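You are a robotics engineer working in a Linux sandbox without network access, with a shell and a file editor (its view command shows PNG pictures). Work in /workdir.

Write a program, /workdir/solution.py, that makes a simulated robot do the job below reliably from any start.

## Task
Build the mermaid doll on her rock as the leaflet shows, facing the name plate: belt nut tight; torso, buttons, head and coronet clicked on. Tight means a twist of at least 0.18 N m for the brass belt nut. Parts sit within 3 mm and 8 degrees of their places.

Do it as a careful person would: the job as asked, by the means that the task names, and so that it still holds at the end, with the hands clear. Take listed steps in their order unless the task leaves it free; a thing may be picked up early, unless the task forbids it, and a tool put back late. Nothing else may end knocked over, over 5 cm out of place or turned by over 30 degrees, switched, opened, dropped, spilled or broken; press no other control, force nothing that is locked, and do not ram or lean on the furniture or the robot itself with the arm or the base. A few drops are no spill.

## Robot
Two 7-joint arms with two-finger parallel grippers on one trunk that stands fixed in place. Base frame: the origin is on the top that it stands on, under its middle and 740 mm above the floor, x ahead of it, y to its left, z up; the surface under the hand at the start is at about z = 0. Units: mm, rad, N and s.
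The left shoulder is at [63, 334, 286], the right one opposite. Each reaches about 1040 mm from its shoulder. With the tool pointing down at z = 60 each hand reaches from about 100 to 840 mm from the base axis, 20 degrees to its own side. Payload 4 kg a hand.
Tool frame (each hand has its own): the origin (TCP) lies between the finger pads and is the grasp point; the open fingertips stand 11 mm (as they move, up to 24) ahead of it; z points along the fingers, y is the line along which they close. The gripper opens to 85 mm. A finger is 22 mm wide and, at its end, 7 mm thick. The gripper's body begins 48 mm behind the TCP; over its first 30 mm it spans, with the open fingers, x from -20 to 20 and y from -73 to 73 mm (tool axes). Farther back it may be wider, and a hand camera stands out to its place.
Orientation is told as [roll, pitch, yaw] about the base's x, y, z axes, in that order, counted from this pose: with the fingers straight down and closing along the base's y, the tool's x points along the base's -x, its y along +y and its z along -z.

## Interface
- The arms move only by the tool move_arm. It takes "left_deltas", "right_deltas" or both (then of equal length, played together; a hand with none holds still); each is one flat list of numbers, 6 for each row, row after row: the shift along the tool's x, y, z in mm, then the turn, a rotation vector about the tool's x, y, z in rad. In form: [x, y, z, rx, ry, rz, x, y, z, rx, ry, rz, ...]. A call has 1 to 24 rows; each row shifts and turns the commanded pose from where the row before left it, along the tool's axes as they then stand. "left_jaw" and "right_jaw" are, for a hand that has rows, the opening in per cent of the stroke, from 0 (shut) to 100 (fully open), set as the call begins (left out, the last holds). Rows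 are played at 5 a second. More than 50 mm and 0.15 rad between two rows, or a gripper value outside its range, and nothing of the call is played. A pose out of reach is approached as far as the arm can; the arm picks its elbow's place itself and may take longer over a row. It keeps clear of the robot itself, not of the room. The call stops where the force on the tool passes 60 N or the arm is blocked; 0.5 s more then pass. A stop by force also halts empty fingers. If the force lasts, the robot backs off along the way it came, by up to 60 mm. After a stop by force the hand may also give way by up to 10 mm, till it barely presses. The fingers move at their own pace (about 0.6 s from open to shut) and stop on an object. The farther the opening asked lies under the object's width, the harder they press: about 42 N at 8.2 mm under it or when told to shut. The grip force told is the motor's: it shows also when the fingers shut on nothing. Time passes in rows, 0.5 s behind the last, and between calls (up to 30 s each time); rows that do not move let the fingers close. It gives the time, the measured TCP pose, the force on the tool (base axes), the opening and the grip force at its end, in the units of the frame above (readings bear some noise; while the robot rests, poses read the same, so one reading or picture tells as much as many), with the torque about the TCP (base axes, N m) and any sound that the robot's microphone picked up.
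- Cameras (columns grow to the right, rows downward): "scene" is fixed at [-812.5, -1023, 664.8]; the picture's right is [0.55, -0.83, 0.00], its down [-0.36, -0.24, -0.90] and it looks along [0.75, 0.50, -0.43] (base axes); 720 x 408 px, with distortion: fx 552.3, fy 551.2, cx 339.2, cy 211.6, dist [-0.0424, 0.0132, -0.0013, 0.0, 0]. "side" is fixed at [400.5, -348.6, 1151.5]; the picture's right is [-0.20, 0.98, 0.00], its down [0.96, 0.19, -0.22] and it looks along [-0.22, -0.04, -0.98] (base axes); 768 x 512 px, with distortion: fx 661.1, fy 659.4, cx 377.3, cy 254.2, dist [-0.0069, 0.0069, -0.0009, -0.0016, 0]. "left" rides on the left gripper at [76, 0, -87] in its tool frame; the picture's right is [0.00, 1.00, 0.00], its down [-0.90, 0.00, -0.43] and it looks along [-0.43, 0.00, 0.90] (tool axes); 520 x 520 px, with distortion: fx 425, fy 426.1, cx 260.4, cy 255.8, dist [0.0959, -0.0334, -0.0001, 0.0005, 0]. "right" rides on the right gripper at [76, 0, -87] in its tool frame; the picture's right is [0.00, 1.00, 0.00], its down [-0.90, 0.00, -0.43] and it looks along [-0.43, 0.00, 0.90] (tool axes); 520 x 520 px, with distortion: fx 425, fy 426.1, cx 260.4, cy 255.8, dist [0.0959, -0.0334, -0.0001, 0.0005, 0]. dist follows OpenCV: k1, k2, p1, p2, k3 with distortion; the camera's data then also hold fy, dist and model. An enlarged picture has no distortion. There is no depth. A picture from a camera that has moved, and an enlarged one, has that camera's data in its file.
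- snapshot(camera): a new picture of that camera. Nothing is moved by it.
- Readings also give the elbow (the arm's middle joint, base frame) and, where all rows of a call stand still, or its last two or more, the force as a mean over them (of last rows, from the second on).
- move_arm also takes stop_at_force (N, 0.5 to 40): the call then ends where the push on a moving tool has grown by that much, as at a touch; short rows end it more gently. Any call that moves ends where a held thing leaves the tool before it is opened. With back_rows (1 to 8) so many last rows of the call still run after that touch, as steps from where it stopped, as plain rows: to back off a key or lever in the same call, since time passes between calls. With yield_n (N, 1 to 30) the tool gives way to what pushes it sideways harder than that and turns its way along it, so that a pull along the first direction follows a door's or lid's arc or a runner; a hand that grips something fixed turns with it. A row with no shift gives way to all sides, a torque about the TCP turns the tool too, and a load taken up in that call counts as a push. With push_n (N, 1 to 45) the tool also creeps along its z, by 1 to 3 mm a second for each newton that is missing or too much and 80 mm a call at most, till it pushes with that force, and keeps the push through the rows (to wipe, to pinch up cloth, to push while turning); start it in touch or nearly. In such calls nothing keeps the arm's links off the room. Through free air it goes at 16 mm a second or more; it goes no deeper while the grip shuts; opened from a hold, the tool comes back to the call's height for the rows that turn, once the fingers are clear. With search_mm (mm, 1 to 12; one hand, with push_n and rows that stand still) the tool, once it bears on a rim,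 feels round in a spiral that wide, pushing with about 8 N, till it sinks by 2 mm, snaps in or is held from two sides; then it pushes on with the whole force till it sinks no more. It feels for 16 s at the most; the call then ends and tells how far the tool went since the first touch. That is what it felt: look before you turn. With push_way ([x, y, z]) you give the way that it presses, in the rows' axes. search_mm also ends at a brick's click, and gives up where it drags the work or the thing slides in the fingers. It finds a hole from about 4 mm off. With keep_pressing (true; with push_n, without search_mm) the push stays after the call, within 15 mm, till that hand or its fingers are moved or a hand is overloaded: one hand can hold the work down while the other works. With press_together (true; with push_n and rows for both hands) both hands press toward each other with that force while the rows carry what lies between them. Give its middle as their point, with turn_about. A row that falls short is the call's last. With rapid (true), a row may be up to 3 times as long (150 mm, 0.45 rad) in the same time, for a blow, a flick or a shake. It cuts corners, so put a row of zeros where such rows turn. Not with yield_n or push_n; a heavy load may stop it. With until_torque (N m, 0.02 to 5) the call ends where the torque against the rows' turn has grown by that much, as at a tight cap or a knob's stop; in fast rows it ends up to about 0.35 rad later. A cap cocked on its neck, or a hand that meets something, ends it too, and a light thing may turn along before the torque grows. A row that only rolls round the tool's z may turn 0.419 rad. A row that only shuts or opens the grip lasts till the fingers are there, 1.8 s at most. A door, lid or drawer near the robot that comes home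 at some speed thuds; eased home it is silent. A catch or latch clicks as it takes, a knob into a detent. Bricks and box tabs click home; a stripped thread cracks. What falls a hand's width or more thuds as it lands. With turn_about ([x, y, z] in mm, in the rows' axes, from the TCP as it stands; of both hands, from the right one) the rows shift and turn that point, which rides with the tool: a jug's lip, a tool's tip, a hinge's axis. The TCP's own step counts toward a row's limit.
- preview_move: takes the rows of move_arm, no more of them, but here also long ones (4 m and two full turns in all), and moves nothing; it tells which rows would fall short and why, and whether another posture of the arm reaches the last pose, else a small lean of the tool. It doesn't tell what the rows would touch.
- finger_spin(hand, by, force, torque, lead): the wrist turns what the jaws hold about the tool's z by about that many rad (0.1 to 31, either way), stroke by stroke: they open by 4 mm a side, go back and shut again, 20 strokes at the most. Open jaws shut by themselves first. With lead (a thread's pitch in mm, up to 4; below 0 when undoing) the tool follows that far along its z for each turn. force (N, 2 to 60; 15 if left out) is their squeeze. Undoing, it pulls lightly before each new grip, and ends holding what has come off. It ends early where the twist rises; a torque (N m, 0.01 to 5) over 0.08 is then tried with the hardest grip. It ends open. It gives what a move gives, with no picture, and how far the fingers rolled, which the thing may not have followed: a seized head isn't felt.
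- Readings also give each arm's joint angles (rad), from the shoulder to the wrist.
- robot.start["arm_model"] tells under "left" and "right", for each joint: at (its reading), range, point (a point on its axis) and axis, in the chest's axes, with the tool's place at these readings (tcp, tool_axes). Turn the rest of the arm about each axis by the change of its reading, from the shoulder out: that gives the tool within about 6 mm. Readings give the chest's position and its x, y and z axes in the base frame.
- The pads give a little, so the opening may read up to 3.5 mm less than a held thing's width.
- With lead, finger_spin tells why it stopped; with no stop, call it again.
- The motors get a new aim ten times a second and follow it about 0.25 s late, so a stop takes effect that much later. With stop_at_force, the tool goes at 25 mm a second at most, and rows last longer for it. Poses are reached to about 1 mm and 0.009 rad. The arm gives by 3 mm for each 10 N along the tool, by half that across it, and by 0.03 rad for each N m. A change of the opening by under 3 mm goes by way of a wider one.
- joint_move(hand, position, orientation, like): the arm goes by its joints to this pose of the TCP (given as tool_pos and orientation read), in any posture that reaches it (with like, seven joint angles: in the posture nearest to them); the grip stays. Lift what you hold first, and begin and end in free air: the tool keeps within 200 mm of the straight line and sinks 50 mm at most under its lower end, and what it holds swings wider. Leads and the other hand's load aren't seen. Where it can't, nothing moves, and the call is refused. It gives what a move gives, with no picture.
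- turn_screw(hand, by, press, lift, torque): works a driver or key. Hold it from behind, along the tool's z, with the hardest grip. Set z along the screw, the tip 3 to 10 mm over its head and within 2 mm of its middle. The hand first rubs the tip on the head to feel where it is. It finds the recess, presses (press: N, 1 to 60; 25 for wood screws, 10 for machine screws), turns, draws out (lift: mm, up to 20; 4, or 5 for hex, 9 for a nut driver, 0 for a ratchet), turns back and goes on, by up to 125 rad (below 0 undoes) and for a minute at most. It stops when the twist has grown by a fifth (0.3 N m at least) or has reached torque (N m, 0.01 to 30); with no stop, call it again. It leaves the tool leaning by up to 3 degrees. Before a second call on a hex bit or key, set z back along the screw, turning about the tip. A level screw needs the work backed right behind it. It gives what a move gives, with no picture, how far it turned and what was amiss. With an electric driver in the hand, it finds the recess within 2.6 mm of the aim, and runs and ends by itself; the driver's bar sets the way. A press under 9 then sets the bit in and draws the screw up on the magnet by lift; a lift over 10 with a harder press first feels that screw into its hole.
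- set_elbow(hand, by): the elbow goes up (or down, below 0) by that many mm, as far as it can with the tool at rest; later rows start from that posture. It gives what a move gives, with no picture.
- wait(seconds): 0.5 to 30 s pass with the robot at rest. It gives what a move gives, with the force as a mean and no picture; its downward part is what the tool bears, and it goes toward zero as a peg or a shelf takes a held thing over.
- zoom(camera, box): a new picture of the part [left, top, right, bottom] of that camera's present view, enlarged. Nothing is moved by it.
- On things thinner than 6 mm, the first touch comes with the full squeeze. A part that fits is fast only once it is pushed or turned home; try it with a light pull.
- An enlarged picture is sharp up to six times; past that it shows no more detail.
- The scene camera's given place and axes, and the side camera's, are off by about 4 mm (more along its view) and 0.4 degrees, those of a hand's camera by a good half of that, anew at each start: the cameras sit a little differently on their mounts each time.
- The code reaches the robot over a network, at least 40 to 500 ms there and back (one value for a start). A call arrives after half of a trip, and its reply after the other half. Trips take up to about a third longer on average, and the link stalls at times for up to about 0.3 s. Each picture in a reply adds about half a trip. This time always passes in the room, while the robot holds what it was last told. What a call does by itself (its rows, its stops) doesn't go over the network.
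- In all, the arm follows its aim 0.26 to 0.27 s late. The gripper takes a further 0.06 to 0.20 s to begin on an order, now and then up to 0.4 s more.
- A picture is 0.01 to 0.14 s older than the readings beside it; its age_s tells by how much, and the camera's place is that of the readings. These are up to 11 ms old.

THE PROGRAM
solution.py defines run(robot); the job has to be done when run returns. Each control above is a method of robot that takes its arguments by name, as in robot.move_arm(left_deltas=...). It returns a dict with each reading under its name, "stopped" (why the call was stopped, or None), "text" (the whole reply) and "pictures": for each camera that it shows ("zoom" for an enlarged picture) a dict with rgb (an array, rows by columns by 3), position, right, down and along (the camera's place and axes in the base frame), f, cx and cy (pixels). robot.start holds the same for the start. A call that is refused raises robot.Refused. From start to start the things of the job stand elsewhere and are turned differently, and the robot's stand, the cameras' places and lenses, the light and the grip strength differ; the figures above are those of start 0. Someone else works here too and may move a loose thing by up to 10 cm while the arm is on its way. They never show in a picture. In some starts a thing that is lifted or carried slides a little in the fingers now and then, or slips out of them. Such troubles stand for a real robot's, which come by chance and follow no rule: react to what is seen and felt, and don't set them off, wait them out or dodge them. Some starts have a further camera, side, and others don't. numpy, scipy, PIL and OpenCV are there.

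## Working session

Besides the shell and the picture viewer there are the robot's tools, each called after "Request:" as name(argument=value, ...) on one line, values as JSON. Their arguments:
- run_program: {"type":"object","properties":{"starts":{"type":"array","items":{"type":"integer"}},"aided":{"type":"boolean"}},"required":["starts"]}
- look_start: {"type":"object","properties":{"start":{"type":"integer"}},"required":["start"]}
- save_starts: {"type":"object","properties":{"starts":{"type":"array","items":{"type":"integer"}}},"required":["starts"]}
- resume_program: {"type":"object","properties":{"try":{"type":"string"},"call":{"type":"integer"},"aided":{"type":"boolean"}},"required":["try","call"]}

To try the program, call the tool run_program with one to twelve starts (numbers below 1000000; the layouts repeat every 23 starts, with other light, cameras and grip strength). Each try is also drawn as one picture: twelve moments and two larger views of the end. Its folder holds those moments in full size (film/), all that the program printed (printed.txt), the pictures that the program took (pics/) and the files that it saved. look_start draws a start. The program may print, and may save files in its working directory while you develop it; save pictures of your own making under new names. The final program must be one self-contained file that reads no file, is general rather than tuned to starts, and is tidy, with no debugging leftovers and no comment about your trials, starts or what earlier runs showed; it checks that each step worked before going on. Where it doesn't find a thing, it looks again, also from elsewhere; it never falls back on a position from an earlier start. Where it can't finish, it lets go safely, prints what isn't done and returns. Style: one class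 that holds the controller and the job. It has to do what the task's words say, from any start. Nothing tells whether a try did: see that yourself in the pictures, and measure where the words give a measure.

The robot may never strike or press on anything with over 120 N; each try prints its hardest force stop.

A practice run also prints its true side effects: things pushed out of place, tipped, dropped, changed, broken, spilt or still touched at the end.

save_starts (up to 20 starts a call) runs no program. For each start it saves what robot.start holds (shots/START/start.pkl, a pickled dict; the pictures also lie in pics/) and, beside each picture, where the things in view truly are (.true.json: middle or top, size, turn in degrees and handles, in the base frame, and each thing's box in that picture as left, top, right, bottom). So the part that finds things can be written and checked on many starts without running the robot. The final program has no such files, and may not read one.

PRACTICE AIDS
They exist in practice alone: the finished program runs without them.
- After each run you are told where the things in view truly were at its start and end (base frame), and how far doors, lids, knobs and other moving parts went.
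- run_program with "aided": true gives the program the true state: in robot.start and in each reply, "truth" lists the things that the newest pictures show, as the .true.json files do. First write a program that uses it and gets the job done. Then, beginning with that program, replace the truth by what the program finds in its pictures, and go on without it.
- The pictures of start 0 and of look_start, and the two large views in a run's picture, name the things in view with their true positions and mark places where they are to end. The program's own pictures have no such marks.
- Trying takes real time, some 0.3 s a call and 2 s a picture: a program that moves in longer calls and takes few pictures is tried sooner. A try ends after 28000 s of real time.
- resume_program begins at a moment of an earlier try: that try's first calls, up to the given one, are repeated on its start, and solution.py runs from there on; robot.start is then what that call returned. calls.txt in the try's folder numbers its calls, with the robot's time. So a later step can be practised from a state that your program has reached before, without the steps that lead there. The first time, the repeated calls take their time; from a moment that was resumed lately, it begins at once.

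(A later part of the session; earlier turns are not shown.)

```bash
cd /workdir && cat > ld <<'EOF'
#!/bin/bash
# ld RUN from [to]: very compact log, repeated lines dropped
W=${W:-170} ./lc "$@" | grep -v -E "examine.* d \[|SLIDE .* False|dropped on purpose|\['put'\]|  *search \(" | sed -E 's/ real [0-9]+ cpu [0-9]+//; s/ tail section//g; s/\.0\b//g; s/, \[[0-9, ]*\]\)\]$/)]/' | awk '{k=$0; sub(/^\[[^]]*\] */,"",k); if(k==p1||k==p2||k==p3){next} print; p3=p2; p2=p1; p1=k}'
EOF
chmod +x ld; ./ld 026_start6 '== fin'; echo; ./ld 026_start18 '== starfish'; echo; ./ld 026_start10 '== starfish'
```

```text
[259 762s] == fin
[259 762s] grasp fin right cost 27 tilt -26 w 26 lean 0
[273 800s] DROP fin at [201.1 159.8 179.1] True
[283 835s] LYING #93-97 fin [182.1 158.6 18.3] lean 154 [15.6 12.6 12.8 13.4 30.4 28. ] cpu 29 [([182, 158, 19], -105)]
[283 835s] Setback: there is no free grip on the fin
[285 844s] == fin
[290 853s] FAILED fin

[47 123s] == starfish
[47 123s] grasp starfish left cost 31 tilt 39 w 40 lean 0 3
[61 160s] SLIDE starfish True
[61 160s] grasp starfish right cost 19 tilt -12 w 40 lean 0
[64 167s] Setback: there is no free way for the right hand
[65 168s] == starfish
[65 168s] grasp starfish right cost 16 tilt -12 w 40 lean 0
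[66 170s] grasp starfish right cost 19 tilt 12 w 40 lean 0
[71 186s] Setback: the starfish is not where it was
[73 192s] == starfish
[82 220s] LYING #30-32 starfish [148. 425.2 7. ] lean 0 [51. 36.8 49.6 35.3 49.7 35.3] cpu 9 [([146, 423, 7], -77)]
[82 220s] grasp starfish left cost 20 tilt 34 w 40 lean 0 3
[91 243s] ['slide'] row 4: FORCE F [-0.1 -0.1 0.2] w 39.8 z 25
[93 246s] SLIDE starfish True
[93 246s] grasp starfish right cost 13 tilt -0 w 40 lean 0
[115 295s] lower -0.1
[120 300s] INSPECT #44 starfish 0.87 height 0.7 lean 0 turn -0.3 xy [-0.3 0.5]
[120 300s] == nut
[120 300s] grasp nut left cost 8 tilt 0 w 28 lean 0
[134 335s] DROP nut at [364.5 301.4 239.1] True
[144 357s] LYING #48-51 nut [350.2 272. 6. ] lean 0 [35. 35.4 34.9 27.7 28.6 28.9] cpu 10 [([350, 271, 6], 175)]
[144 357s] grasp nut right cost 8 tilt -0 w 28 lean 0
[158 393s] SET_DOWN nut
[165 417s] set [105.4 160 0 ] lean 0 True
[165 417s] Setback: ONLY
[166 418s] == torso
[166 418s] grasp torso right cost 4 tilt 0 w 30 lean 0
[176 436s] DROP torso at [296.1 -39. 149.9] True
[186 484s] LYING #59-63 torso [295.6 -33.4 39.8] lean 0 [30.8 30.4 19.2 26.6 12.7 12. ] cpu 44 []
[186 484s] grasp torso right cost 4 tilt -0 w 30 lean 0
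[203 516s] lower 0.4
[204 518s] ['press'] row 9: FORCE {'heard': 'snap'} F [-0.5 -0.5 0.6] w 28.7 z 216.8
[204 518s] press True dz -0.7
[209 523s] INSPECT #72 torso 0.50 height -0 lean 0 turn -0.2 xy [-0.2 0.1]
[209 523s] == right arm
[209 523s] grasp right arm right cost 11 tilt 0 w 16 lean 0
[218 541s] Setback: there is no free way for the right hand
[226 558s] lower 12.3 11.4 -0.8
[237 574s] INSPECT #83 right arm 0.33 height 2.2 lean 0 turn 0.6 xy [ 0.1 -0.3]
[237 574s] == left arm
[237 574s] grasp left arm right cost 11 tilt 0 w 16 lean 0
[249 597s] DROP left arm at [323.8 -35.4 219.3] True
[260 645s] LYING #87-92 left arm [397.6 -87.2 20.1] lean 97 [52.6 36.5 66.4 66.5 28.5 26.1] cpu 40 [([398, -87, 20], -151)]
[260 645s] grasp left arm right cost 2 tilt -0 w 16 lean 97
[269 662s] SET_DOWN left arm
[270 662s] Setback: there is no free way for the right hand
[271 668s] == left arm
[278 691s] FAILED left arm

[46 132s] == starfish
[46 132s] grasp starfish right cost 20 tilt -38 w 40 lean 0 3
[55 155s] ['slide'] row 5: the held thing left the tool F [0.2 0.1 0 ] w 37.3 z 25.7
[55 155s] Setback: a move was stopped: stopped in row 5: the held thing left the tool; the commanded pose is now the measured one
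[56 159s] == starfish
[64 172s] lower 0.5
[70 180s] inspect #33 [0.1 0.1 0.1 0 0.1 0 ]
[70 180s] Setback: the starfish is not on its peg
[71 183s] == starfish
[81 224s] LYING #34-36 starfish [167.8 397.8 7. ] lean 0 [27.6 21.9 32.7 23.5 14.3 15.5] cpu 9 [([167, 396, 7], -74)]
[81 224s] grasp starfish right cost 29 tilt -38 w 40 lean 0 3
[84 236s] Setback: there is no free way for the right hand
[85 237s] == starfish
[85 237s] grasp starfish right cost 28 tilt 39 w 40 lean 0 3
[86 240s] grasp starfish left cost 36 tilt 39 w 40 lean 0 3
[86 240s] Setback: there is no free way for the left hand
[87 243s] == starfish
[87 243s] grasp starfish right cost 44 tilt -38 w 40 lean 0 3
[87 243s] Setback: there is no free way for the right hand
[88 246s] FAILED starfish
[88 246s] == torso
[88 246s] grasp torso right cost 4 tilt -0 w 30 lean 0
[106 284s] lower 0.8
[107 286s] ['press'] row 8: FORCE {'heard': 'snap'} F [-0.1 0.7 0.9] w 28.6 z 217.6
[107 286s] press True dz -1.2
[112 291s] INSPECT #45 torso 0.47 height -0.1 lean 0 turn -0 xy [-0.5 0.1]
[112 291s] == right button
[112 291s] grasp right button right cost 9 tilt -0 w 16 lean 0
[122 314s] NOT UPRIGHT right [ 0.1 0.4 -0.8 2.2 -0.1 0.4 1. ] [ 0.7 0.3 0 2.2 -0.8 0.6 1.7]
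[122 314s] DROP right button at [272.3 13.1 160.8] True
[126 322s] == right button
[134 342s] LYING #49-52 right button [291.2 69.7 36.6] lean 90 [25.1 24.1 26.1 25.3 26.3 25.5] cpu 7 []
[134 342s] grasp right button left cost 28 tilt 47 w 16 lean 90
[139 368s] ['travel'] row 6: the force on the tool passed its limit at 72 N (the readings are from after the stop) {'stops so far': '1,
[139 368s] short [288.4 58.7 124.6] [285.2 61.9 240.5] [ 1.2 0.7 0 1.5 0.4 1.8 0.5] [ 1.2 0.8 0 1.6 0.4 1.5 0.4] time: 367.8
left_tool_pos: [285.2, 61.9, 240.5]
left_orientation: [0.01, -0.862, 1.34]
left_wrist_force: [-0.1, 0.5, 0.4]
left_torque: [-0.12, 0.05, 0.05]
left_opening: 31.4
left_grasp_force: 0
left_joint angles: [1.215, 0.679, -0.028, 1.468, 0.431, 1.763, 0.464]
left_elbow: [156.7, 83.2, 615.5]
r
[139 368s] Setback: a move was stopped: stopped in row 6: the force on the tool passed its limit at 72 N (the readings are from after the stop); the commanded
[140 369s] ['recover'] move_arm {'stops so far': '1, the hardest at 72 N'} F [ 0.5 -0.4 -0.2] w 40.8 z 241.4
[141 373s] ['recover'] move_arm {'stops so far': '1, the hardest at 72 N'} F [0.1 0.1 0.8] w 40.8 z 301.1
[141 373s] == right button
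[141 373s] grasp right button left cost 25 tilt 47 w 16 lean 90
[141 373s] Setback: there is no free way for the left hand
[142 375s] ['recover'] move_arm {'stops so far': '1, the hardest at 72 N'} F [ 0.2 1.2 -0.3] w 49.5 z 301.3
[142 375s] == right button
[142 375s] grasp right button left cost 34 tilt -52 w 16 lean 90
[143 377s] ['travel'] move_arm {'stops so far': '1, the hardest at 72 N'} F [-1. 0.3 0.6] w 49.5 z 335
[144 387s] ['swing'] joint_move {'stops so far': '1, the hardest at 72 N'} F [-0.3 -0.4 0.7] w 49.5 z 334.1
[145 390s] ['travel'] move_arm {'stops so far': '1, the hardest at 72 N'} F [ 0.7 -0.5 0 ] w 27.3 z 123.2
[146 390s] Setback: the right button is not where it was
[147 392s] ['recover'] move_arm {'stops so far': '1, the hardest at 72 N'} F [0 0.1 0.2] w 36.7 z 123.4
[148 395s] ['recover'] move_arm {'stops so far': '1, the hardest at 72 N'} F [-0.1 -0.9 -0.8] w 36.7 z 183.3
[148 395s] == right button
[149 397s] ['travel'] move_arm {'heard': 'pop, thud', 'stops so far': '1, the hardest at 72 N'} F [-0.1 -0.3 0.1] w 36.7 z 333.9
[150 400s] ['swing'] joint_move {'stops so far': '1, the hardest at 72 N'} F [0.3 0.3 0.6] w 36.7 z 334.2
[151 402s] ['travel'] move_arm {'stops so far': '1, the hardest at 72 N'} F [ 0.6 0 -0.4] w 85 z 309.4
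[155 413s] ['travel'] move_arm {'stops so far': '1, the hardest at 72 N'} F [ 0.5 -0.5 0.2] w 85 z 159.1
[156 413s] LYING #54-57 right button [319.4 60.7 36.7] lean 93 [29. 27.6 28.1 14.8 25. 24.4] cpu 8 []
[156 413s] grasp right button left cost 24 tilt 47 w 16 lean 93
[156 413s] Setback: there is no free way for the left hand
[157 417s] ['recover'] move_arm {'stops so far': '1, the hardest at 72 N'} F [0.6 0.2 0.2] w 85 z 159.1
[157 417s] == right button
[157 417s] grasp right button left cost 34 tilt -52 w 16 lean 93
[157 417s] Setback: there is no free way for the left hand
[158 420s] ['recover'] move_arm {'stops so far': '1, the hardest at 72 N'} F [0.2 0.6 0.4] w 85 z 159.1
[158 420s] == right button
[158 420s] grasp right button left cost 27 tilt -30 w 16 lean 93
[159 422s] ['travel'] move_arm {'stops so far': '1, the hardest at 72 N'} F [-0.4 -0.8 0.6] w 85 z 333.7
[160 427s] ['swing'] joint_move {'stops so far': '1, the hardest at 72 N'} F [ 0 -0.1 0 ] w 85 z 333.8
[161 430s] ['travel'] move_arm {'stops so far': '1, the hardest at 72 N'} F [ 0.2 -1.1 0.2] w 27.5 z 126.4
[163 434s] ['grasp'] move_arm {'stops so far': '1, the hardest at 72 N'} F [ 0.2 -0.4 -0.1] w 27.5 z 70.9
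[165 437s] ['grasp'] move_arm {'stops so far': '1, the hardest at 72 N'} F [-0.2 -0.7 -0.1] w 27.5 z 56.6
[166 438s] ['grasp'] move_arm {'stops so far': '1, the hardest at 72 N'} F [ 0.7 -0.6 -0.2] w 15.6 z 56.8
[168 441s] ['lift'] move_arm {'stops so far': '1, the hardest at 72 N'} F [-0.3 -0.5 -0.1] w 15.6 z 74.7
[169 443s] ['lift'] move_arm {'stops so far': '1, the hardest at 72 N'} F [-0.1 0.5 0.6] w 15.6 z 129.8
[169 443s] SET_DOWN right button
[171 446s] ['travel'] move_arm {'stops so far': '1, the hardest at 72 N'} F [-0.7 0 1. ] w 15.6 z 335
[172 455s] ['swing'] joint_move {'stops so far': '1, the hardest at 72 N'} F [-0.6 0.1 -0.5] w 15.6 z 333.7
[173 458s] ['travel'] move_arm {'stops so far': '1, the hardest at 72 N'} F [-0.3 -0.7 0 ] w 15.6 z 72.1
[174 462s] ['set_down'] move_arm {'stops so far': '1, the hardest at 72 N'} F [ 0.9 0.4 -0.3] w 15.6 z 25
[175 463s] ['let_go'] move_arm {'stops so far': '1, the hardest at 72 N'} F [ 0 0.3 -0.2] w 23.9 z 24.9
[176 466s] ['let_go'] move_arm {'stops so far': '1, the hardest at 72 N'} F [ 0 -0.2 -0.3] w 23.9 z 122.8
[176 466s] set [266.4 293.5 8.2] lean 14 False
[177 469s] ['travel'] move_arm {'stops so far': '1, the hardest at 72 N'} F [-0.2 -0.4 -1.2] w 23.9 z 333.5
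[178 475s] ['swing'] joint_move {'stops so far': '1, the hardest at 72 N'} F [-1.1 -0.3 -0.5] w 23.9 z 334
[179 478s] ['travel'] move_arm {'stops so far': '1, the hardest at 72 N'} F [ 0 -0.3 0 ] w 84.5 z 309.4
[183 485s] ['travel'] move_arm {'stops so far': '1, the hardest at 72 N'} F [ 0 -0.4 -0.2] w 84.5 z 334.7
[184 491s] ['swing'] joint_move {'stops so far': '1, the hardest at 72 N'} F [ 0.6 -0.4 -0.7] w 84.5 z 333.9
[185 494s] ['travel'] move_arm {'stops so far': '1, the hardest at 72 N'} F [0.7 0 0.3] w 84.5 z 128.8
[186 494s] LYING #62-65 right button [272.1 288.5 5.2] lean 0 [75.1 48.7 37. 28.1 33.9 21.1] cpu 6 []
[186 494s] grasp right button right cost 10 tilt -0 w 16 lean 0
[187 498s] ['travel'] move_arm {'stops so far': '1, the hardest at 72 N'} F [ 0 1.1 -0.1] w 84.5 z 334.7
[188 504s] ['swing'] joint_move {'stops so far': '1, the hardest at 72 N'} F [-0.9 0.2 -0.3] w 84.5 z 430
[189 506s] ['travel'] move_arm {'stops so far': '1, the hardest at 72 N'} F [ 0.2 0.1 -0.1] w 84.5 z 429.9
[190 507s] ['travel'] move_arm {'stops so far': '1, the hardest at 72 N'} F [-0.3 -0.3 -0.3] w 85 z 430.9
[191 517s] ['swing'] joint_move {'stops so far': '1, the hardest at 72 N'} F [-0.3 0.7 -0.3] w 85 z 334.4
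[192 520s] ['travel'] move_arm {'stops so far': '1, the hardest at 72 N'} F [ 0.4 -0.1 -1. ] w 27.9 z 94.8
[194 524s] ['grasp'] move_arm {'stops so far': '1, the hardest at 72 N'} F [-0.1 0.5 -0.1] w 27.9 z 40.5
[196 527s] ['grasp'] move_arm {'stops so far': '1, the hardest at 72 N'} F [-1.2 0.5 0.1] w 27.9 z 24.9
[197 528s] ['grasp'] move_arm {'stops so far': '1, the hardest at 72 N'} F [-0.5 1. 0.2] w 15.6 z 25.1
[199 531s] ['lift'] move_arm {'stops so far': '1, the hardest at 72 N'} F [0 0.4 0.9] w 15.6 z 43.2
[200 532s] ['lift'] move_arm {'stops so far': '1, the hardest at 72 N'} F [-0.8 0.8 0.4] w 15.6 z 98.5
[200 532s] SET_DOWN right button
[202 537s] ['travel'] move_arm {'stops so far': '1, the hardest at 72 N'} F [-0.4 0.3 -0.9] w 15.6 z 333.8
[203 545s] ['swing'] joint_move {'stops so far': '1, the hardest at 72 N'} F [ 0.2 -0.5 -0.1] w 15.6 z 334.1
[204 548s] ['travel'] move_arm {'stops so far': '1, the hardest at 72 N'} F [ 0.9 0.2 -0.3] w 15.6 z 70.4
[205 551s] ['set_down'] move_arm {'stops so far': '1, the hardest at 72 N'} F [ 0.1 -0.6 0.6] w 15.6 z 25.1
[206 553s] ['let_go'] move_arm {'stops so far': '1, the hardest at 72 N'} F [-0.6 0.7 0.1] w 23.4 z 24
[207 556s] ['let_go'] move_arm {'stops so far': '1, the hardest at 72 N'} F [ 0 0.5 -0.4] w 23.4 z 134.5
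[207 556s] set [279.1 283.3 0 ] lean 0 True
[207 556s] Setback: ONLY
[208 557s] ['recover'] move_arm {'stops so far': '1, the hardest at 72 N'} F [ 0.7 -0.1 0.3] w 32.7 z 134.2
[208 557s] == left button
[208 557s] grasp left button left cost 10 tilt 0 w 16 lean 0
[209 562s] ['travel'] move_arm {'stops so far': '1, the hardest at 72 N'} F [-0.1 -0.7 -0.3] w 32.7 z 334.1
[210 572s] ['swing'] joint_move {'stops so far': '1, the hardest at 72 N'} F [ 0.7 0.2 -0.6] w 32.7 z 430.4
[211 574s] ['travel'] move_arm {'stops so far': '1, the hardest at 72 N'} F [-0.2 1. -0.1] w 85 z 430.2
[212 583s] ['swing'] joint_move {'stops so far': '1, the hardest at 72 N'} F [0.4 0.4 0.2] w 84.5 z 333.9
[213 586s] ['travel'] move_arm {'stops so far': '1, the hardest at 72 N'} F [-0.6 -0.2 0.6] w 28.1 z 103.9
[215 590s] ['grasp'] move_arm {'stops so far': '1, the hardest at 72 N'} F [-0.3 0.1 0.1] w 28.1 z 46.6
[217 593s] ['grasp'] move_arm {'stops so far': '1, the hardest at 72 N'} F [ 0.6 -0.2 -0.6] w 28.1 z 33.1
[218 594s] ['grasp'] move_arm {'stops so far': '1, the hardest at 72 N'} F [ 0 -0.3 0.1] w 16.1 z 33.1
[220 597s] ['lift'] move_arm {'stops so far': '1, the hardest at 72 N'} F [ 0.3 -0.7 -0.1] w 16.1 z 51.5
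[221 598s] ['lift'] move_arm {'stops so far': '1, the hardest at 72 N'} F [-0.8 -0.4 -0.5] w 16.1 z 106.6
[222 601s] ['travel'] move_arm {'stops so far': '1, the hardest at 72 N'} F [-0.4 0.5 -0.7] w 16.1 z 159
[222 601s] DROP left button at [251.8 18.6 159.2] False
[225 605s] ['recover'] move_arm {'stops so far': '1, the hardest at 72 N'} F [-0.9 0.4 -0.5] w 9.8 z 158.8
[226 609s] ['recover'] move_arm {'stops so far': '1, the hardest at 72 N'} F [0.8 1.4 0.1] w 9.8 z 219
[226 609s] == left button
[227 611s] ['travel'] move_arm {'stops so far': '1, the hardest at 72 N'} F [0.1 0 0.3] w 85 z 310
[230 619s] ['travel'] move_arm {'stops so far': '1, the hardest at 72 N'} F [-0.1 -0.1 0.4] w 85 z 155.8
[231 619s] LYING #73-75 left button [253.5 19.3 33.1] lean 0 [80.4 53.7 40.6 29. 53. 20.5] cpu 5 []
[231 619s] grasp left button left cost 13 tilt -0 w 16 lean 0
[232 623s] ['travel'] move_arm {'stops so far': '1, the hardest at 72 N'} F [-0.3 0.2 -0.2] w 85 z 245.5
[233 625s] ['travel'] move_arm {'stops so far': '1, the hardest at 72 N'} F [-0.1 -1. -0.4] w 27.6 z 124
[235 629s] ['grasp'] move_arm {'stops so far': '1, the hardest at 72 N'} F [0.1 0.8 0.3] w 27.6 z 67.9
[237 632s] ['grasp'] move_arm {'stops so far': '1, the hardest at 72 N'} F [ 0.3 -0.9 1.2] w 27.6 z 52.8
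[238 634s] ['grasp'] move_arm {'stops so far': '1, the hardest at 72 N'} F [ 0.4 0 -0.8] w 15.9 z 52.9
[240 636s] ['lift'] move_arm {'stops so far': '1, the hardest at 72 N'} F [-0.3 -0.8 0.6] w 15.9 z 70.8
[241 638s] ['lift'] move_arm {'stops so far': '1, the hardest at 72 N'} F [ 0.2 1. -0.1] w 15.9 z 126
[241 638s] SET_DOWN left button
[243 642s] ['travel'] move_arm {'stops so far': '1, the hardest at 72 N'} F [ 0.3 0.7 -0.1] w 15.9 z 335.5
[244 648s] ['swing'] joint_move {'stops so far': '1, the hardest at 72 N'} F [-0.4 -0.7 0.5] w 15.9 z 333.6
[245 651s] ['travel'] move_arm {'stops so far': '1, the hardest at 72 N'} F [ 0.5 0.1 -0.8] w 15.9 z 69.4
[246 655s] ['set_down'] move_arm {'stops so far': '1, the hardest at 72 N'} F [-0.3 -0.1 1.3] w 15.9 z 24.4
[247 656s] ['let_go'] move_arm {'stops so far': '1, the hardest at 72 N'} F [-0.6 -1.1 1.1] w 24.1 z 24.3
[248 659s] ['let_go'] move_arm {'stops so far': '1, the hardest at 72 N'} F [-0.2 -1.2 -0.3] w 24.1 z 134.7
[248 659s] set [ 2.8 -179.8 0 ] lean 0 True
[248 659s] Setback: ONLY
[249 660s] ['recover'] move_arm {'stops so far': '1, the hardest at 72 N'} F [ 0.1 -0.9 0 ] w 33 z 134
[249 660s] == necklace
[249 660s] grasp necklace left cost 10 tilt -0 w 27 lean 0
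[250 664s] ['travel'] move_arm {'stops so far': '1, the hardest at 72 N'} F [ 0.5 -0.4 0.7] w 33 z 334.9
[251 672s] ['swing'] joint_move {'stops so far': '1, the hardest at 72 N'} F [ 0.2 0 -0.6] w 33 z 334.3
[252 675s] ['travel'] move_arm {'stops so far': '1, the hardest at 72 N'} F [0.3 0.2 0.7] w 38.9 z 102.5
[254 679s] ['grasp'] move_arm {'stops so far': '1, the hardest at 72 N'} F [-0.4 -0.6 0.9] w 38.9 z 44.3
[256 682s] ['grasp'] move_arm {'stops so far': '1, the hardest at 72 N'} F [-0.2 0 0.6] w 38.9 z 33.3
[257 683s] ['grasp'] move_arm {'stops so far': '1, the hardest at 72 N'} F [-0.9 -1.2 0.3] w 26.9 z 32.4
[259 686s] ['lift'] move_arm {'stops so far': '1, the hardest at 72 N'} F [-0.2 0 -0.8] w 26.9 z 51.2
[260 687s] ['lift'] move_arm {'stops so far': '1, the hardest at 72 N'} F [-0.5 -0.2 -0.5] w 26.9 z 105.8
[261 689s] ['travel'] move_arm {'stops so far': '1, the hardest at 72 N'} F [ 0 -0.3 -0.2] w 26.9 z 157.2
[261 689s] DROP necklace at [232.7 -36.5 157.3] True
[264 694s] ['recover'] move_arm {'stops so far': '1, the hardest at 72 N'} F [-0.3 -0.5 -0.2] w 10 z 157.5
[265 697s] ['recover'] move_arm {'stops so far': '1, the hardest at 72 N'} F [ 0 1. -0.4] w 10 z 218.1
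[265 697s] == necklace
[266 700s] ['travel'] move_arm {'stops so far': '1, the hardest at 72 N'} F [0.1 0.1 0.1] w 84.9 z 309.7
[271 712s] ['travel'] move_arm {'stops so far': '1, the hardest at 72 N'} F [-1. -0.2 -0.7] w 84.9 z 125.7
[272 712s] LYING #83-87 necklace [233.9 -30 4.1] lean 172 [37.1 31.5 24.5 20.5 23.2 21.9] cpu 11 [([233, -29, 8], -104)]
[272 712s] Setback: there is no free grip on the necklace
[273 717s] ['recover'] move_arm {'stops so far': '1, the hardest at 72 N'} F [ 0 -0.1 0.1] w 84.9 z 125.6
[273 717s] == necklace
[274 720s] ['recover'] move_arm {'stops so far': '1, the hardest at 72 N'} F [0.4 0.1 0.5] w 84.9 z 125.6
[274 720s] Setback: there is no free grip on the necklace
[275 722s] ['recover'] move_arm {'stops so far': '1, the hardest at 72 N'} F [1.7 0 0.2] w 84.9 z 125.6
[275 722s] == necklace
[276 724s] ['recover'] move_arm {'stops so far': '1, the hardest at 72 N'} F [-0.2 -0.8 0.5] w 84.9 z 125.6
[276 724s] Setback: there is no free grip on the necklace
[277 726s] ['recover'] move_arm {'stops so far': '1, the hardest at 72 N'} F [-0.4 -0.7 0 ] w 84.9 z 125.6
[277 726s] == necklace
[278 729s] ['recover'] move_arm {'stops so far': '1, the hardest at 72 N'} F [ 0.1 -0.6 0.3] w 84.9 z 125.6
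[278 729s] FAILED necklace
[278 729s] == head
[278 729s] grasp head left cost 13 tilt -12 w 40 lean 0
[279 733s] ['travel'] move_arm {'stops so far': '1, the hardest at 72 N'} F [0.5 0.3 0.1] w 52.8 z 118.6
[281 737s] ['grasp'] move_arm {'stops so far': '1, the hardest at 72 N'} F [-0.2 -0.7 -0.3] w 52.8 z 61.1
[283 740s] ['grasp'] move_arm {'stops so far': '1, the hardest at 72 N'} F [ 0.9 -0.3 -0.3] w 52.8 z 47.1
[284 741s] ['grasp'] move_arm {'stops so far': '1, the hardest at 72 N'} F [-0.5 0.3 -0.5] w 39.3 z 46.9
[286 744s] ['lift'] move_arm {'stops so far': '1, the hardest at 72 N'} F [ 0.1 -0.3 -0.9] w 39.3 z 65.3
[287 746s] ['lift'] move_arm {'stops so far': '1, the hardest at 72 N'} F [-0.6 0.5 0 ] w 39.3 z 120.8
[288 748s] ['travel'] move_arm {'stops so far': '1, the hardest at 72 N'} F [ 0.2 0.9 -0.3] w 39.3 z 263
[288 748s] NOT UPRIGHT left [ 0.3 0.4 -0.7 1.7 0 1.2 1.5] [ 0.8 0.3 0 1.7 -0.2 1.2 1.7]
[288 748s] DROP head at [279.5 -6.9 262.5] True
[291 753s] ['recover'] move_arm {'stops so far': '1, the hardest at 72 N'} F [ 0.5 0.4 -0.5] w 10.1 z 262.6
[291 753s] == head
[292 755s] ['travel'] move_arm {'stops so far': '1, the hardest at 72 N'} F [-0.7 0.7 -0.3] w 10.1 z 334.3
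[293 757s] ['swing'] joint_move {'stops so far': '1, the hardest at 72 N'} F [-0.7 0.4 -0.4] w 10.1 z 333.8
[294 760s] ['travel'] move_arm {'stops so far': '1, the hardest at 72 N'} F [-0.5 0.1 -0.6] w 85 z 309.3
[299 783s] ['travel'] move_arm {'stops so far': '1, the hardest at 72 N'} F [-0.9 0.2 0.1] w 85 z 334.5
[300 787s] ['swing'] joint_move {'stops so far': '1, the hardest at 72 N'} F [-0.1 0.4 -0.6] w 85 z 333.7
[301 790s] ['travel'] move_arm {'stops so far': '1, the hardest at 72 N'} F [ 1.2 0 -0.5] w 85 z 144.6
[302 790s] LYING #91-95 head [262.8 -33.8 29.9] lean 16 [38.6 21.6 21. 15.1 20.8 15.6] cpu 24 []
[302 790s] grasp head left cost 6 tilt -0 w 40 lean 16
[303 798s] ['travel'] move_arm {'stops so far': '1, the hardest at 72 N'} F [0.3 0.7 0.8] w 53.1 z 109.6
[304 798s] Setback: the head is not where it was
[305 800s] ['recover'] move_arm {'stops so far': '1, the hardest at 72 N'} F [ 0.1 -0.7 -0.3] w 62.1 z 109.5
[305 800s] == head
[306 803s] ['travel'] move_arm {'stops so far': '1, the hardest at 72 N'} F [ 0.7 -1.1 -0.4] w 85 z 309.7
[311 829s] ['travel'] move_arm {'stops so far': '1, the hardest at 72 N'} F [ 0.6 0.2 -0.3] w 85 z 142.6
[312 829s] LYING #97-101 head [261.3 -34.7 27.1] lean 65 [20.9 17. 21.2 15.2 28. 21.4] cpu 26 []
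[312 829s] grasp head left cost 39 tilt -42 w 40 lean 65
[313 836s] ['travel'] move_arm {'stops so far': '1, the hardest at 72 N'} F [ 0.6 -0.1 -0.1] w 85 z 334.8
[314 846s] ['swing'] joint_move {'stops so far': '1, the hardest at 72 N'} F [ 1. 1. -0.1] w 85 z 334.4
[315 848s] ['travel'] move_arm {'stops so far': '1, the hardest at 72 N'} F [ 0.4 -0.1 0.1] w 53.3 z 105
[317 853s] ['grasp'] move_arm {'stops so far': '1, the hardest at 72 N'} F [-0.1 0.2 0.4] w 53.3 z 48.9
[319 856s] ['grasp'] move_arm {'stops so far': '1, the hardest at 72 N'} F [-0.6 -0.2 0 ] w 53.3 z 34.6
[320 857s] ['grasp'] move_arm {'stops so far': '1, the hardest at 72 N'} F [-0.2 0.5 0.3] w 40.3 z 34.9
[322 860s] ['lift'] move_arm {'stops so far': '1, the hardest at 72 N'} F [ 0.2 0.2 -1. ] w 40.3 z 53
[323 862s] ['lift'] move_arm {'stops so far': '1, the hardest at 72 N'} F [ 0 0.1 -0.5] w 40.3 z 108
[323 862s] SET_DOWN head
[325 867s] ['travel'] move_arm {'stops so far': '1, the hardest at 72 N'} F [0.6 0.1 0.6] w 40.3 z 83.3
[326 872s] ['set_down'] row 15: FORCE {'stops so far': '1, the hardest at 72 N'} F [ 0.1 -0.4 0.6] w 40.3 z 40
[327 873s] ['let_go'] move_arm {'stops so far': '1, the hardest at 72 N'} F [ 0.4 0.9 -0.9] w 48.8 z 40
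[328 876s] ['let_go'] move_arm {'stops so far': '1, the hardest at 72 N'} F [-0.1 0.2 0 ] w 48.8 z 149
[328 876s] set [ 232.6 -318. 0 ] lean 0 True
[328 876s] grasp head left cost 7 tilt -0 w 40 lean 0
[329 878s] ['travel'] move_arm {'stops so far': '1, the hardest at 72 N'} F [-1. 0.6 0.4] w 52.8 z 109.5
[330 878s] Setback: the head has moved
[331 882s] ['recover'] move_arm {'stops so far': '1, the hardest at 72 N'} F [-0.5 -0.4 0.3] w 61.8 z 109.6
[331 882s] == head
[331 882s] grasp head left cost 5 tilt 0 w 40 lean 0
[332 884s] ['travel'] move_arm {'stops so far': '1, the hardest at 72 N'} F [0.9 0.1 0 ] w 61.8 z 334.2
[333 894s] ['swing'] joint_move {'stops so far': '1, the hardest at 72 N'} F [-0.1 -0.5 0.4] w 61.8 z 334.1
[334 897s] ['travel'] move_arm {'stops so far': '1, the hardest at 72 N'} F [-0.5 -0.1 0.2] w 52.7 z 109.3
[336 903s] ['grasp'] move_arm {'stops so far': '1, the hardest at 72 N'} F [-0.2 -0.7 0.6] w 52.7 z 53.5
[338 906s] ['grasp'] move_arm {'stops so far': '1, the hardest at 72 N'} F [0.3 0 0 ] w 52.7 z 39.5
[339 908s] ['grasp'] move_arm {'stops so far': '1, the hardest at 72 N'} F [-0.4 0.4 0.6] w 39.4 z 39.7
[341 911s] ['lift'] move_arm {'stops so far': '1, the hardest at 72 N'} F [0.6 0.6 0.2] w 39.4 z 57.1
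[342 913s] ['lift'] move_arm {'stops so far': '1, the hardest at 72 N'} F [-0.7 -0.3 -0.5] w 39.4 z 112.5
[343 916s] ['travel'] move_arm {'stops so far': '1, the hardest at 72 N'} F [-0.1 0.5 0 ] w 39.4 z 315.9
[344 916s] Setback: the rock is not where it was
[344 916s] == head
[345 919s] ['travel'] move_arm {'stops so far': '1, the hardest at 72 N'} F [-0.1 -0.3 -0.7] w 39.4 z 309.8
[349 919s] recognise rock False [4. 4.1 2.9 4.2 4.3 3.8]
[350 927s] ['travel'] move_arm {'stops so far': '1, the hardest at 72 N'} F [-1. 0.3 0 ] w 39.4 z 334.4
[351 932s] ['swing'] joint_move {'stops so far': '1, the hardest at 72 N'} F [ 0.4 0.2 -0.3] w 39.4 z 409.6
[352 933s] ['travel'] move_arm {'stops so far': '1, the hardest at 72 N'} F [-0.2 -0.1 -0.5] w 39.4 z 409.5
[353 933s] recognise rock False [4. 4.1 2.9 4.2 4.3 3.8]
[354 940s] ['swing'] joint_move {'stops so far': '1, the hardest at 72 N'} F [-0.1 0.3 -0.2] w 39.4 z 410.1
[355 942s] ['travel'] move_arm {'stops so far': '1, the hardest at 72 N'} F [1.6 0.2 0.1] w 39.4 z 410.1
[357 948s] ['swing'] joint_move {'stops so far': '1, the hardest at 72 N'} F [-0.3 -0.2 0.8] w 39.4 z 409.5
[358 950s] ['travel'] move_arm {'stops so far': '1, the hardest at 72 N'} F [-0.5 -0.3 0.2] w 39.4 z 410
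[359 950s] recognise rock False [4. 4.1 2.9 4.2 4.3 3.8]
[360 953s] ['travel'] move_arm {'stops so far': '1, the hardest at 72 N'} F [-0.2 -0.1 -0.7] w 39.4 z 409.4
[362 958s] ['travel'] move_arm {'stops so far': '1, the hardest at 72 N'} F [ 0 -0.1 0 ] w 39.4 z 410.4
[364 958s] recognise rock True [28.5 33.6 30.8 38.5 24.5 24.4]
[365 965s] ['swing'] joint_move {'stops so far': '1, the hardest at 72 N'} F [ 0 0.1 -0.3] w 39.4 z 334.1
[366 966s] ['travel'] move_arm {'stops so far': '1, the hardest at 72 N'} F [ 0.3 -0.2 -0.1] w 39.4 z 319
[367 966s] Setback: the rock is not where it was
[367 966s] == head
[368 969s] ['travel'] move_arm {'stops so far': '1, the hardest at 72 N'} F [-0.3 0 0.4] w 39.4 z 309.4
[372 969s] recognise rock False [7. 5.6 5.3 7.4 5.5 4.9]
[373 979s] ['travel'] move_arm {'stops so far': '1, the hardest at 72 N'} F [ 0.1 0.5 -0.6] w 39.4 z 334.1
[374 982s] ['swing'] joint_move {'stops so far': '1, the hardest at 72 N'} F [0.8 0.2 0.4] w 39.4 z 409.8
[375 984s] ['travel'] move_arm {'stops so far': '1, the hardest at 72 N'} F [-0.1 -0.2 0.6] w 39.4 z 409.7
[376 984s] recognise rock False [7. 5.6 5.3 7.4 5.5 4.9]
[377 991s] ['swing'] joint_move {'stops so far': '1, the hardest at 72 N'} F [-0.2 -0.1 0.3] w 39.4 z 409.8
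[378 993s] ['travel'] move_arm {'stops so far': '1, the hardest at 72 N'} F [-0.1 0.1 -0.9] w 39.4 z 409.7
[380 999s] ['swing'] joint_move {'stops so far': '1, the hardest at 72 N'} F [ 0.1 0.4 -0.4] w 39.4 z 410.1
[381 1000s] ['travel'] move_arm {'stops so far': '1, the hardest at 72 N'} F [-1.2 -1.8 0.4] w 39.4 z 409.9
[382 1000s] recognise rock False [7. 5.6 5.3 7.4 5.5 4.9]
[383 1004s] ['travel'] move_arm {'stops so far': '1, the hardest at 72 N'} F [ 0.7 -0.9 -0.5] w 39.4 z 409.1
[385 1008s] ['travel'] move_arm {'stops so far': '1, the hardest at 72 N'} F [-0.2 -0.3 0 ] w 39.4 z 409.5
[387 1008s] recognise rock True [29.3 33.7 29.6 38.4 24.8 24.5]
[388 1015s] ['swing'] joint_move {'stops so far': '1, the hardest at 72 N'} F [-0.3 0.5 -0.1] w 39.4 z 334.2
[389 1017s] ['travel'] move_arm {'stops so far': '1, the hardest at 72 N'} F [-0.4 -0.4 -0.1] w 39.4 z 318.4
[390 1017s] Setback: the rock is not where it was
[390 1017s] == head
[391 1020s] ['travel'] move_arm {'stops so far': '1, the hardest at 72 N'} F [-0.3 -0.1 1.1] w 39.4 z 310.4
[395 1020s] recognise rock False [7.4 6. 4.9 7.5 5.7 4.8]
[396 1029s] ['travel'] move_arm {'stops so far': '1, the hardest at 72 N'} F [-0.3 0.2 -1.1] w 39.4 z 334.7
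[397 1033s] ['swing'] joint_move {'stops so far': '1, the hardest at 72 N'} F [ 0.2 -0.8 0.4] w 39.4 z 410.4
[398 1035s] ['travel'] move_arm {'stops so far': '1, the hardest at 72 N'} F [-0.3 -0.2 -0.5] w 39.4 z 410.2
[399 1035s] recognise rock False [7.4 6. 4.9 7.5 5.7 4.8]
[400 1042s] ['swing'] joint_move {'stops so far': '1, the hardest at 72 N'} F [ 0.5 -0.3 -0.4] w 39.4 z 409.5
[401 1043s] ['travel'] move_arm {'stops so far': '1, the hardest at 72 N'} F [-0.2 0.9 1.1] w 39.4 z 409.8
[403 1050s] ['swing'] joint_move {'stops so far': '1, the hardest at 72 N'} F [-0.1 0.5 0.1] w 39.4 z 410
[404 1051s] ['travel'] move_arm {'stops so far': '1, the hardest at 72 N'} F [-0.4 0.3 0.2] w 39.4 z 409.9
[405 1051s] recognise rock False [7.4 6. 4.9 7.5 5.7 4.8]
[406 1055s] ['travel'] move_arm {'stops so far': '1, the hardest at 72 N'} F [-0.6 0.3 -0.9] w 39.4 z 409.6
[408 1059s] ['travel'] move_arm {'stops so far': '1, the hardest at 72 N'} F [ 0.5 -0.2 -0.1] w 39.4 z 409
[410 1059s] recognise rock True [28.9 36.1 31.6 38.5 25.3 23.8]
[411 1066s] ['swing'] joint_move {'stops so far': '1, the hardest at 72 N'} F [ 0.4 -0.5 -0.4] w 39.4 z 333.8
[412 1067s] ['travel'] move_arm {'stops so far': '1, the hardest at 72 N'} F [-0.6 0.3 -0.7] w 39.4 z 319.2
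[413 1067s] Setback: the rock is not where it was
[413 1067s] SET_DOWN head
[415 1071s] ['travel'] move_arm {'stops so far': '1, the hardest at 72 N'} F [-0.5 -0.1 -0.9] w 39.4 z 334.3
[416 1075s] ['swing'] joint_move {'stops so far': '1, the hardest at 72 N'} F [ 0.6 0 -1. ] w 39.4 z 333.7
[417 1078s] ['travel'] move_arm {'stops so far': '1, the hardest at 72 N'} F [-1.3 -0.2 -0.6] w 39.4 z 83.7
[418 1081s] ['set_down'] move_arm {'stops so far': '1, the hardest at 72 N'} F [-0.2 0.3 1.2] w 39.4 z 39.4
[419 1083s] ['let_go'] move_arm {'stops so far': '1, the hardest at 72 N'} F [-1. 0 -0.5] w 48.2 z 38.4
[420 1086s] ['let_go'] move_arm {'stops so far': '1, the hardest at 72 N'} F [-0.9 0.5 -0.1] w 48.2 z 148.5
[420 1086s] set [ 233.1 -317.1 0 ] lean 0 True
[420 1086s] FAILED head
[421 1088s] ['travel'] move_arm {'stops so far': '1, the hardest at 72 N'} F [ 1.3 -0.2 -1.1] w 48.2 z 334.8
[422 1098s] ['swing'] joint_move {'stops so far': '1, the hardest at 72 N'} F [-0.3 0 -0.4] w 48.2 z 430.1
[423 1100s] ['travel'] move_arm {'stops so far': '1, the hardest at 72 N'} F [-0.3 -0.5 -0.1] w 84.8 z 429.9
```

```bash
cd /workdir && ./ld 026_start16 '== starfish' '== coronet'; echo; ./ld 026_start8 '== seaweed'; ./ld 026_start9 '== frill' | head -12
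```

```text
[46 132s] == starfish
[46 132s] grasp starfish right cost 18 tilt -32 w 40 lean 0 3
[51 148s] Setback: the starfish is not where it was
[59 176s] LYING #27-27 starfish none [45.3 53.5 70.5 84.8 84.7 0 ] cpu 5 [([114, 336, 7], -116)]
[61 184s] LYING #28-28 starfish none [45.3 53.5 70.5 84.8 84.7 0 ] cpu 4 [([114, 336, 7], -116)]
[64 193s] LYING #29-29 starfish none [45.3 53.5 70.5 84.8 84.7 0 ] cpu 4 [([114, 336, 7], -116)]
[67 204s] LYING #30-30 starfish none [45.3 53.5 70.5 84.8 84.7 0 ] cpu 4 [([114, 336, 7], -116)]
[68 210s] NOT UPRIGHT left [ 0.1 -0.5 0.3 1.9 0.2 1.6 -0.2] [-0.5 -0.4 0 1.8 0 1.6 0.1]
[69 210s] LYING #31-31 starfish none [45.3 53.5 70.5 84.8 84.7 0 ] cpu 4 [([114, 336, 7], -116)]
[72 225s] LYING #32-32 starfish none [45.3 53.5 70.5 84.8 84.7 0 ] cpu 4 [([114, 336, 7], -116)]
[75 235s] LYING #33-33 starfish none [45.3 53.5 70.5 84.8 84.7 0 ] cpu 4 [([114, 336, 7], -116)]
[80 258s] LYING #34-34 starfish none [45.3 53.5 70.5 84.8 84.7 0 ] cpu 4 [([114, 336, 7], -116)]
[81 264s] Setback: search time
[82 265s] FAILED starfish
[82 265s] == torso
[82 265s] grasp torso right cost 5 tilt 0 w 30 lean 0
[99 295s] lower 0.3
[100 297s] ['press'] row 8: FORCE {'heard': 'snap'} F [ 1.6 -2.5 0.3] w 29.3 z 216.5
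[100 297s] press True dz -0.7
[105 302s] INSPECT #43 torso 0.46 height 0.3 lean 0 turn 0.1 xy [0.2 0.1]
[105 302s] == head
[105 302s] grasp head left cost 17 tilt -12 w 40 lean 0
[126 356s] lower 4.5
[127 359s] ['press'] move_arm {'heard': 'snap'} F [-1.3 1.6 11.4] w 39.1 z 262.1
[127 359s] press True dz -5
[132 364s] INSPECT #52 head 0.04 height -0.5 lean 0 turn 0.2 xy [-0.2 0 ]
[132 364s] == wig
[132 364s] grasp wig left cost 8 tilt -0 w 56 lean 0
[144 392s] DROP wig at [233.5 -44.4 198.8] True
[155 430s] LYING #56-60 wig [288.9 -28.2 29.6] lean 126 [47.8 35.1 40.7 39.9 33.2 40.3] cpu 27 [([289, -27, 33], 161)]
[155 430s] grasp wig left cost 5 tilt 0 w 56 lean 126
[164 451s] SET_DOWN wig
[166 456s] NOT UPRIGHT left [ 0.7 1.1 -0.5 1.2 -0.3 0.7 1.4] [ 0.9 1. 0 1.2 -0.9 0.9 1.8]
[169 464s] set [ 318.7 -357.3 29.9] lean 87 False
[180 510s] LYING #65-69 wig [ 332.4 -334.9 23.8] lean 91 [34.8 33.7 37.7 33.5 27.2 30 ] cpu 25 [([333, -332, 24], 148)]
[180 510s] grasp wig right cost 64 tilt 0 w 56 lean 91
[196 547s] Setback: the right arm finds no way there
[196 547s] == wig
[211 564s] SET_DOWN wig
[217 583s] set [125.7 157.4 30.3] lean 86 False
[217 583s] FAILED wig

[55 120s] == seaweed
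[55 120s] grasp seaweed left cost 11 tilt 12 w 21 lean 0 3
[66 154s] SLIDE seaweed True
[66 154s] grasp seaweed right cost 34 tilt 12 w 21 lean 0
[89 209s] lower -0
[95 215s] INSPECT #40 seaweed 0.77 height 0.1 lean 0 turn 1.4 xy [-0.4 -0.8]
[95 215s] == coral
[95 215s] grasp coral left cost 19 tilt 24 w 21 lean 0 3
[110 258s] SLIDE coral True
[110 258s] grasp coral left cost 20 tilt -12 w 21 lean 0
[131 295s] lower -0.3
[137 301s] INSPECT #52 coral 0.79 height 0.1 lean 0 turn 0.9 xy [ 0.2 -0.1]
[137 301s] == starfish
[137 301s] grasp starfish left cost 3 tilt -0 w 40 lean 0
[148 338s] SET_DOWN starfish
[155 368s] set [ 168.1 -176.3 0 ] lean 0 True
[155 368s] grasp starfish left cost 2 tilt -0 w 40 lean 0
[169 424s] set [ 179.9 -177.3 0 ] lean 0 True
[180 469s] SET_DOWN starfish
[187 503s] set [ 167.1 -176.4 0 ] lean 0 True
[187 503s] grasp starfish left cost 2 tilt -0 w 40 lean 0
[199 548s] ['set_down'] row 15: FORCE F [-0.8 -1. 0.2] w 40 z 22.8
[201 552s] set [ 169.7 -175.8 0 ] lean 0 True
[210 576s] SET_DOWN starfish
[215 596s] set [ 168. -175. 0] lean 0 True
[215 596s] Setback: there is no free grip on the starfish
[216 597s] == starfish
[216 597s] grasp starfish left cost 2 tilt -0 w 40 lean 0
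[225 622s] SET_DOWN starfish
[228 636s] ['set_down'] row 15: FORCE F [-0.1 0.4 0.7] w 39.8 z 22.6
[230 640s] set [ 167.9 -176.1 0 ] lean 0 True
[230 640s] grasp starfish left cost 2 tilt -0 w 40 lean 0
[239 671s] SET_DOWN starfish
[242 689s] ['set_down'] row 15: FORCE F [-0.4 -0.6 0.4] w 39.9 z 22.9
[244 693s] set [ 168.6 -173.2 0 ] lean 0 True
[244 693s] grasp starfish left cost 2 tilt -0 w 40 lean 0
[253 725s] SET_DOWN starfish
[258 744s] set [ 168.8 -175.1 0 ] lean 0 True
[270 788s] ['set_down'] row 15: FORCE F [1. 0 0.3] w 40.1 z 22.6
[272 792s] set [ 168.7 -175.5 0 ] lean 0 True
[272 792s] grasp starfish left cost 2 tilt -0 w 40 lean 0
[281 821s] SET_DOWN starfish
[286 840s] set [ 168.3 -175.9 0 ] lean 0 True
[286 840s] Setback: there is no free grip on the starfish
[287 842s] FAILED starfish
[287 842s] == urchin
[287 842s] grasp urchin right cost 27 tilt 12 w 30 lean 0
[301 883s] DROP urchin at [ 392.7 -258.8 277. ] True
[312 899s] LYING #96-100 urchin [ 473.2 -168.7 8.5] lean 176 [58. 57.5 56.5 42.6 46.1 41.2] cpu 7 [([473, -168, 10], -152)]
[312 899s] grasp urchin left cost 29 tilt 47 w 30 lean 176
[320 929s] Setback: the urchin is not where it was
[322 934s] == urchin
[327 944s] LYING #103-105 urchin [ 474.1 -168.4 5.5] lean 173 [56.9 55.5 29. 32.6 30.5 30.4] cpu 5 [([473, -168, 10], -152)]
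[327 944s] grasp urchin left cost 2 tilt -0 w 30 lean 173
[336 959s] SET_DOWN urchin
[343 978s] set [ 19.2 -150 17.9] lean 111 False
[354 1016s] LYING #110-113 urchin [ 18.2 -153.9 12.6] lean 102 [29.1 24.8 15. 23.7 15.2 23. ] cpu 7 [([18, -154, 15], 96)]
[354 1016s] grasp urchin left cost 34 tilt -60 w 30 lean 102
[367 1053s] SET_DOWN urchin
[375 1082s] set [ 71.1 -158.6 10.6] lean 2 False
[384 1112s] LYING #118-120 urchin [ 67.4 -159.9 9.5] lean 0 [50.6 34.4 41. 23.1 40.4 22.7] cpu 6 [([68, -159, 10], -34)]
[384 1112s] grasp urchin right cost 31 tilt 24 w 30 lean 0
[388 1120s] Setback: the urchin is not where it was
[390 1125s] == urchin
[397 1136s] LYING #123-127 urchin [ 67.6 -160.3 9.5] lean 0 [43.1 25.9 41.5 24.9 10.8 24.1] cpu 7 [([68, -159, 10], -34)]
[397 1136s] grasp urchin right cost 31 tilt 24 w 30 lean 0
[401 1144s] Setback: the urchin is not where it was
[403 1148s] == urchin
[410 1159s] LYING #130-134 urchin [ 67.7 -160 9.5] lean 0 [52.9 36.9 43.2 26.3 41.7 24.6] cpu 7 [([68, -159, 10], -34)]
[410 1159s] grasp urchin right cost 32 tilt 24 w 30 lean 0
[415 1168s] Setback: the urchin is not where it was
[417 1173s] == urchin
[424 1185s] LYING #137-140 urchin [ 67.6 -160.4 9.5] lean 0 [42.3 27.2 41.9 25.3 3.9 9.5] cpu 6 [([68, -159, 10], -34)]
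[424 1185s] grasp urchin right cost 31 tilt 24 w 30 lean 0
[443 1222s] lower 0.5
[449 1228s] INSPECT #149 urchin 0.86 height 0.5 lean 0 turn 0 xy [0.2 0.1]
[449 1228s] == fin
[449 1228s] grasp fin left cost 8 tilt -0 w 26 lean 0 3
[461 1266s] ['slide'] row 4: FORCE F [-0.3 -0.2 0.7] w 25.5 z 28
[463 1268s] SLIDE fin True
[463 1268s] grasp fin right cost 34 tilt 34 w 26 lean 0
[477 1304s] DROP fin at [ 240.9 -379. 249.1] True
[480 1307s] == fin
[489 1340s] LYING #156-160 fin [ 223.1 -292.1 5.7] lean 178 [12.1 11.1 13.1 10.4 14.6 14.8] cpu 23 [([223, -292, 6], 164)]
[489 1340s] grasp fin right cost 23 tilt 47 w 26 lean 178
[500 1363s] SET_DOWN fin
[505 1386s] ['set_down'] row 15: FORCE F [-0.7 -0.2 0.2] w 25.8 z 68.3
[507 1390s] set [ -51.7 -845.2 65.1] lean 60 False
[514 1419s] LYING #165-169 fin [ -48.9 -859.7 4.4] lean 179 [ 9.1 9.1 11. 9.1 12.8 11.8] cpu 28 [([-49, -859, 6], -79)]
[514 1419s] grasp fin right cost 21 tilt 47 w 26 lean 179
[525 1449s] SET_DOWN fin
[527 1453s] Setback: the right arm finds no way there
[527 1453s] == fin
[534 1468s] ['build'] move_arm {'heard': 'thud'} F [ 0.2 -0.5 0.9] w 85 z 291.4
[534 1468s] FAILED fin
[398 1055s] == frill
[398 1055s] grasp frill left cost 7 tilt -0 w 56 lean 0
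[412 1091s] DROP frill at [469.6 307.5 199.7] True
[422 1106s] LYING #147-151 frill [461.9 303.4 5. ] lean 0 [14.4 12.7 13.2 16.6 11.3 10.6] cpu 6 [([463, 303, 5], -107)]
[422 1106s] grasp frill left cost 5 tilt -0 w 56 lean 0
[440 1140s] lower -2
[445 1146s] inspect #160 [71.6 73.2 61.5 10.4 10.4 11.1]
[445 1146s] Setback: the frill is not on its peg
[446 1148s] == frill
[453 1161s] LYING #161-165 frill none [11.6 26.7 14.6 18.8 8.3 10.4] cpu 7 [([279, 101, 81], -100)]
[463 1188s] LYING #166-170 frill none [ 8.7 8.6 9.6 10 6.2 5.7] cpu 8 [([279, 101, 81], -100)]
[470 1205s] LYING #171-175 frill none [27.6 23.8 14.9 17.5 4.7 6.2] cpu 9 [([279, 101, 81], -100)]
```

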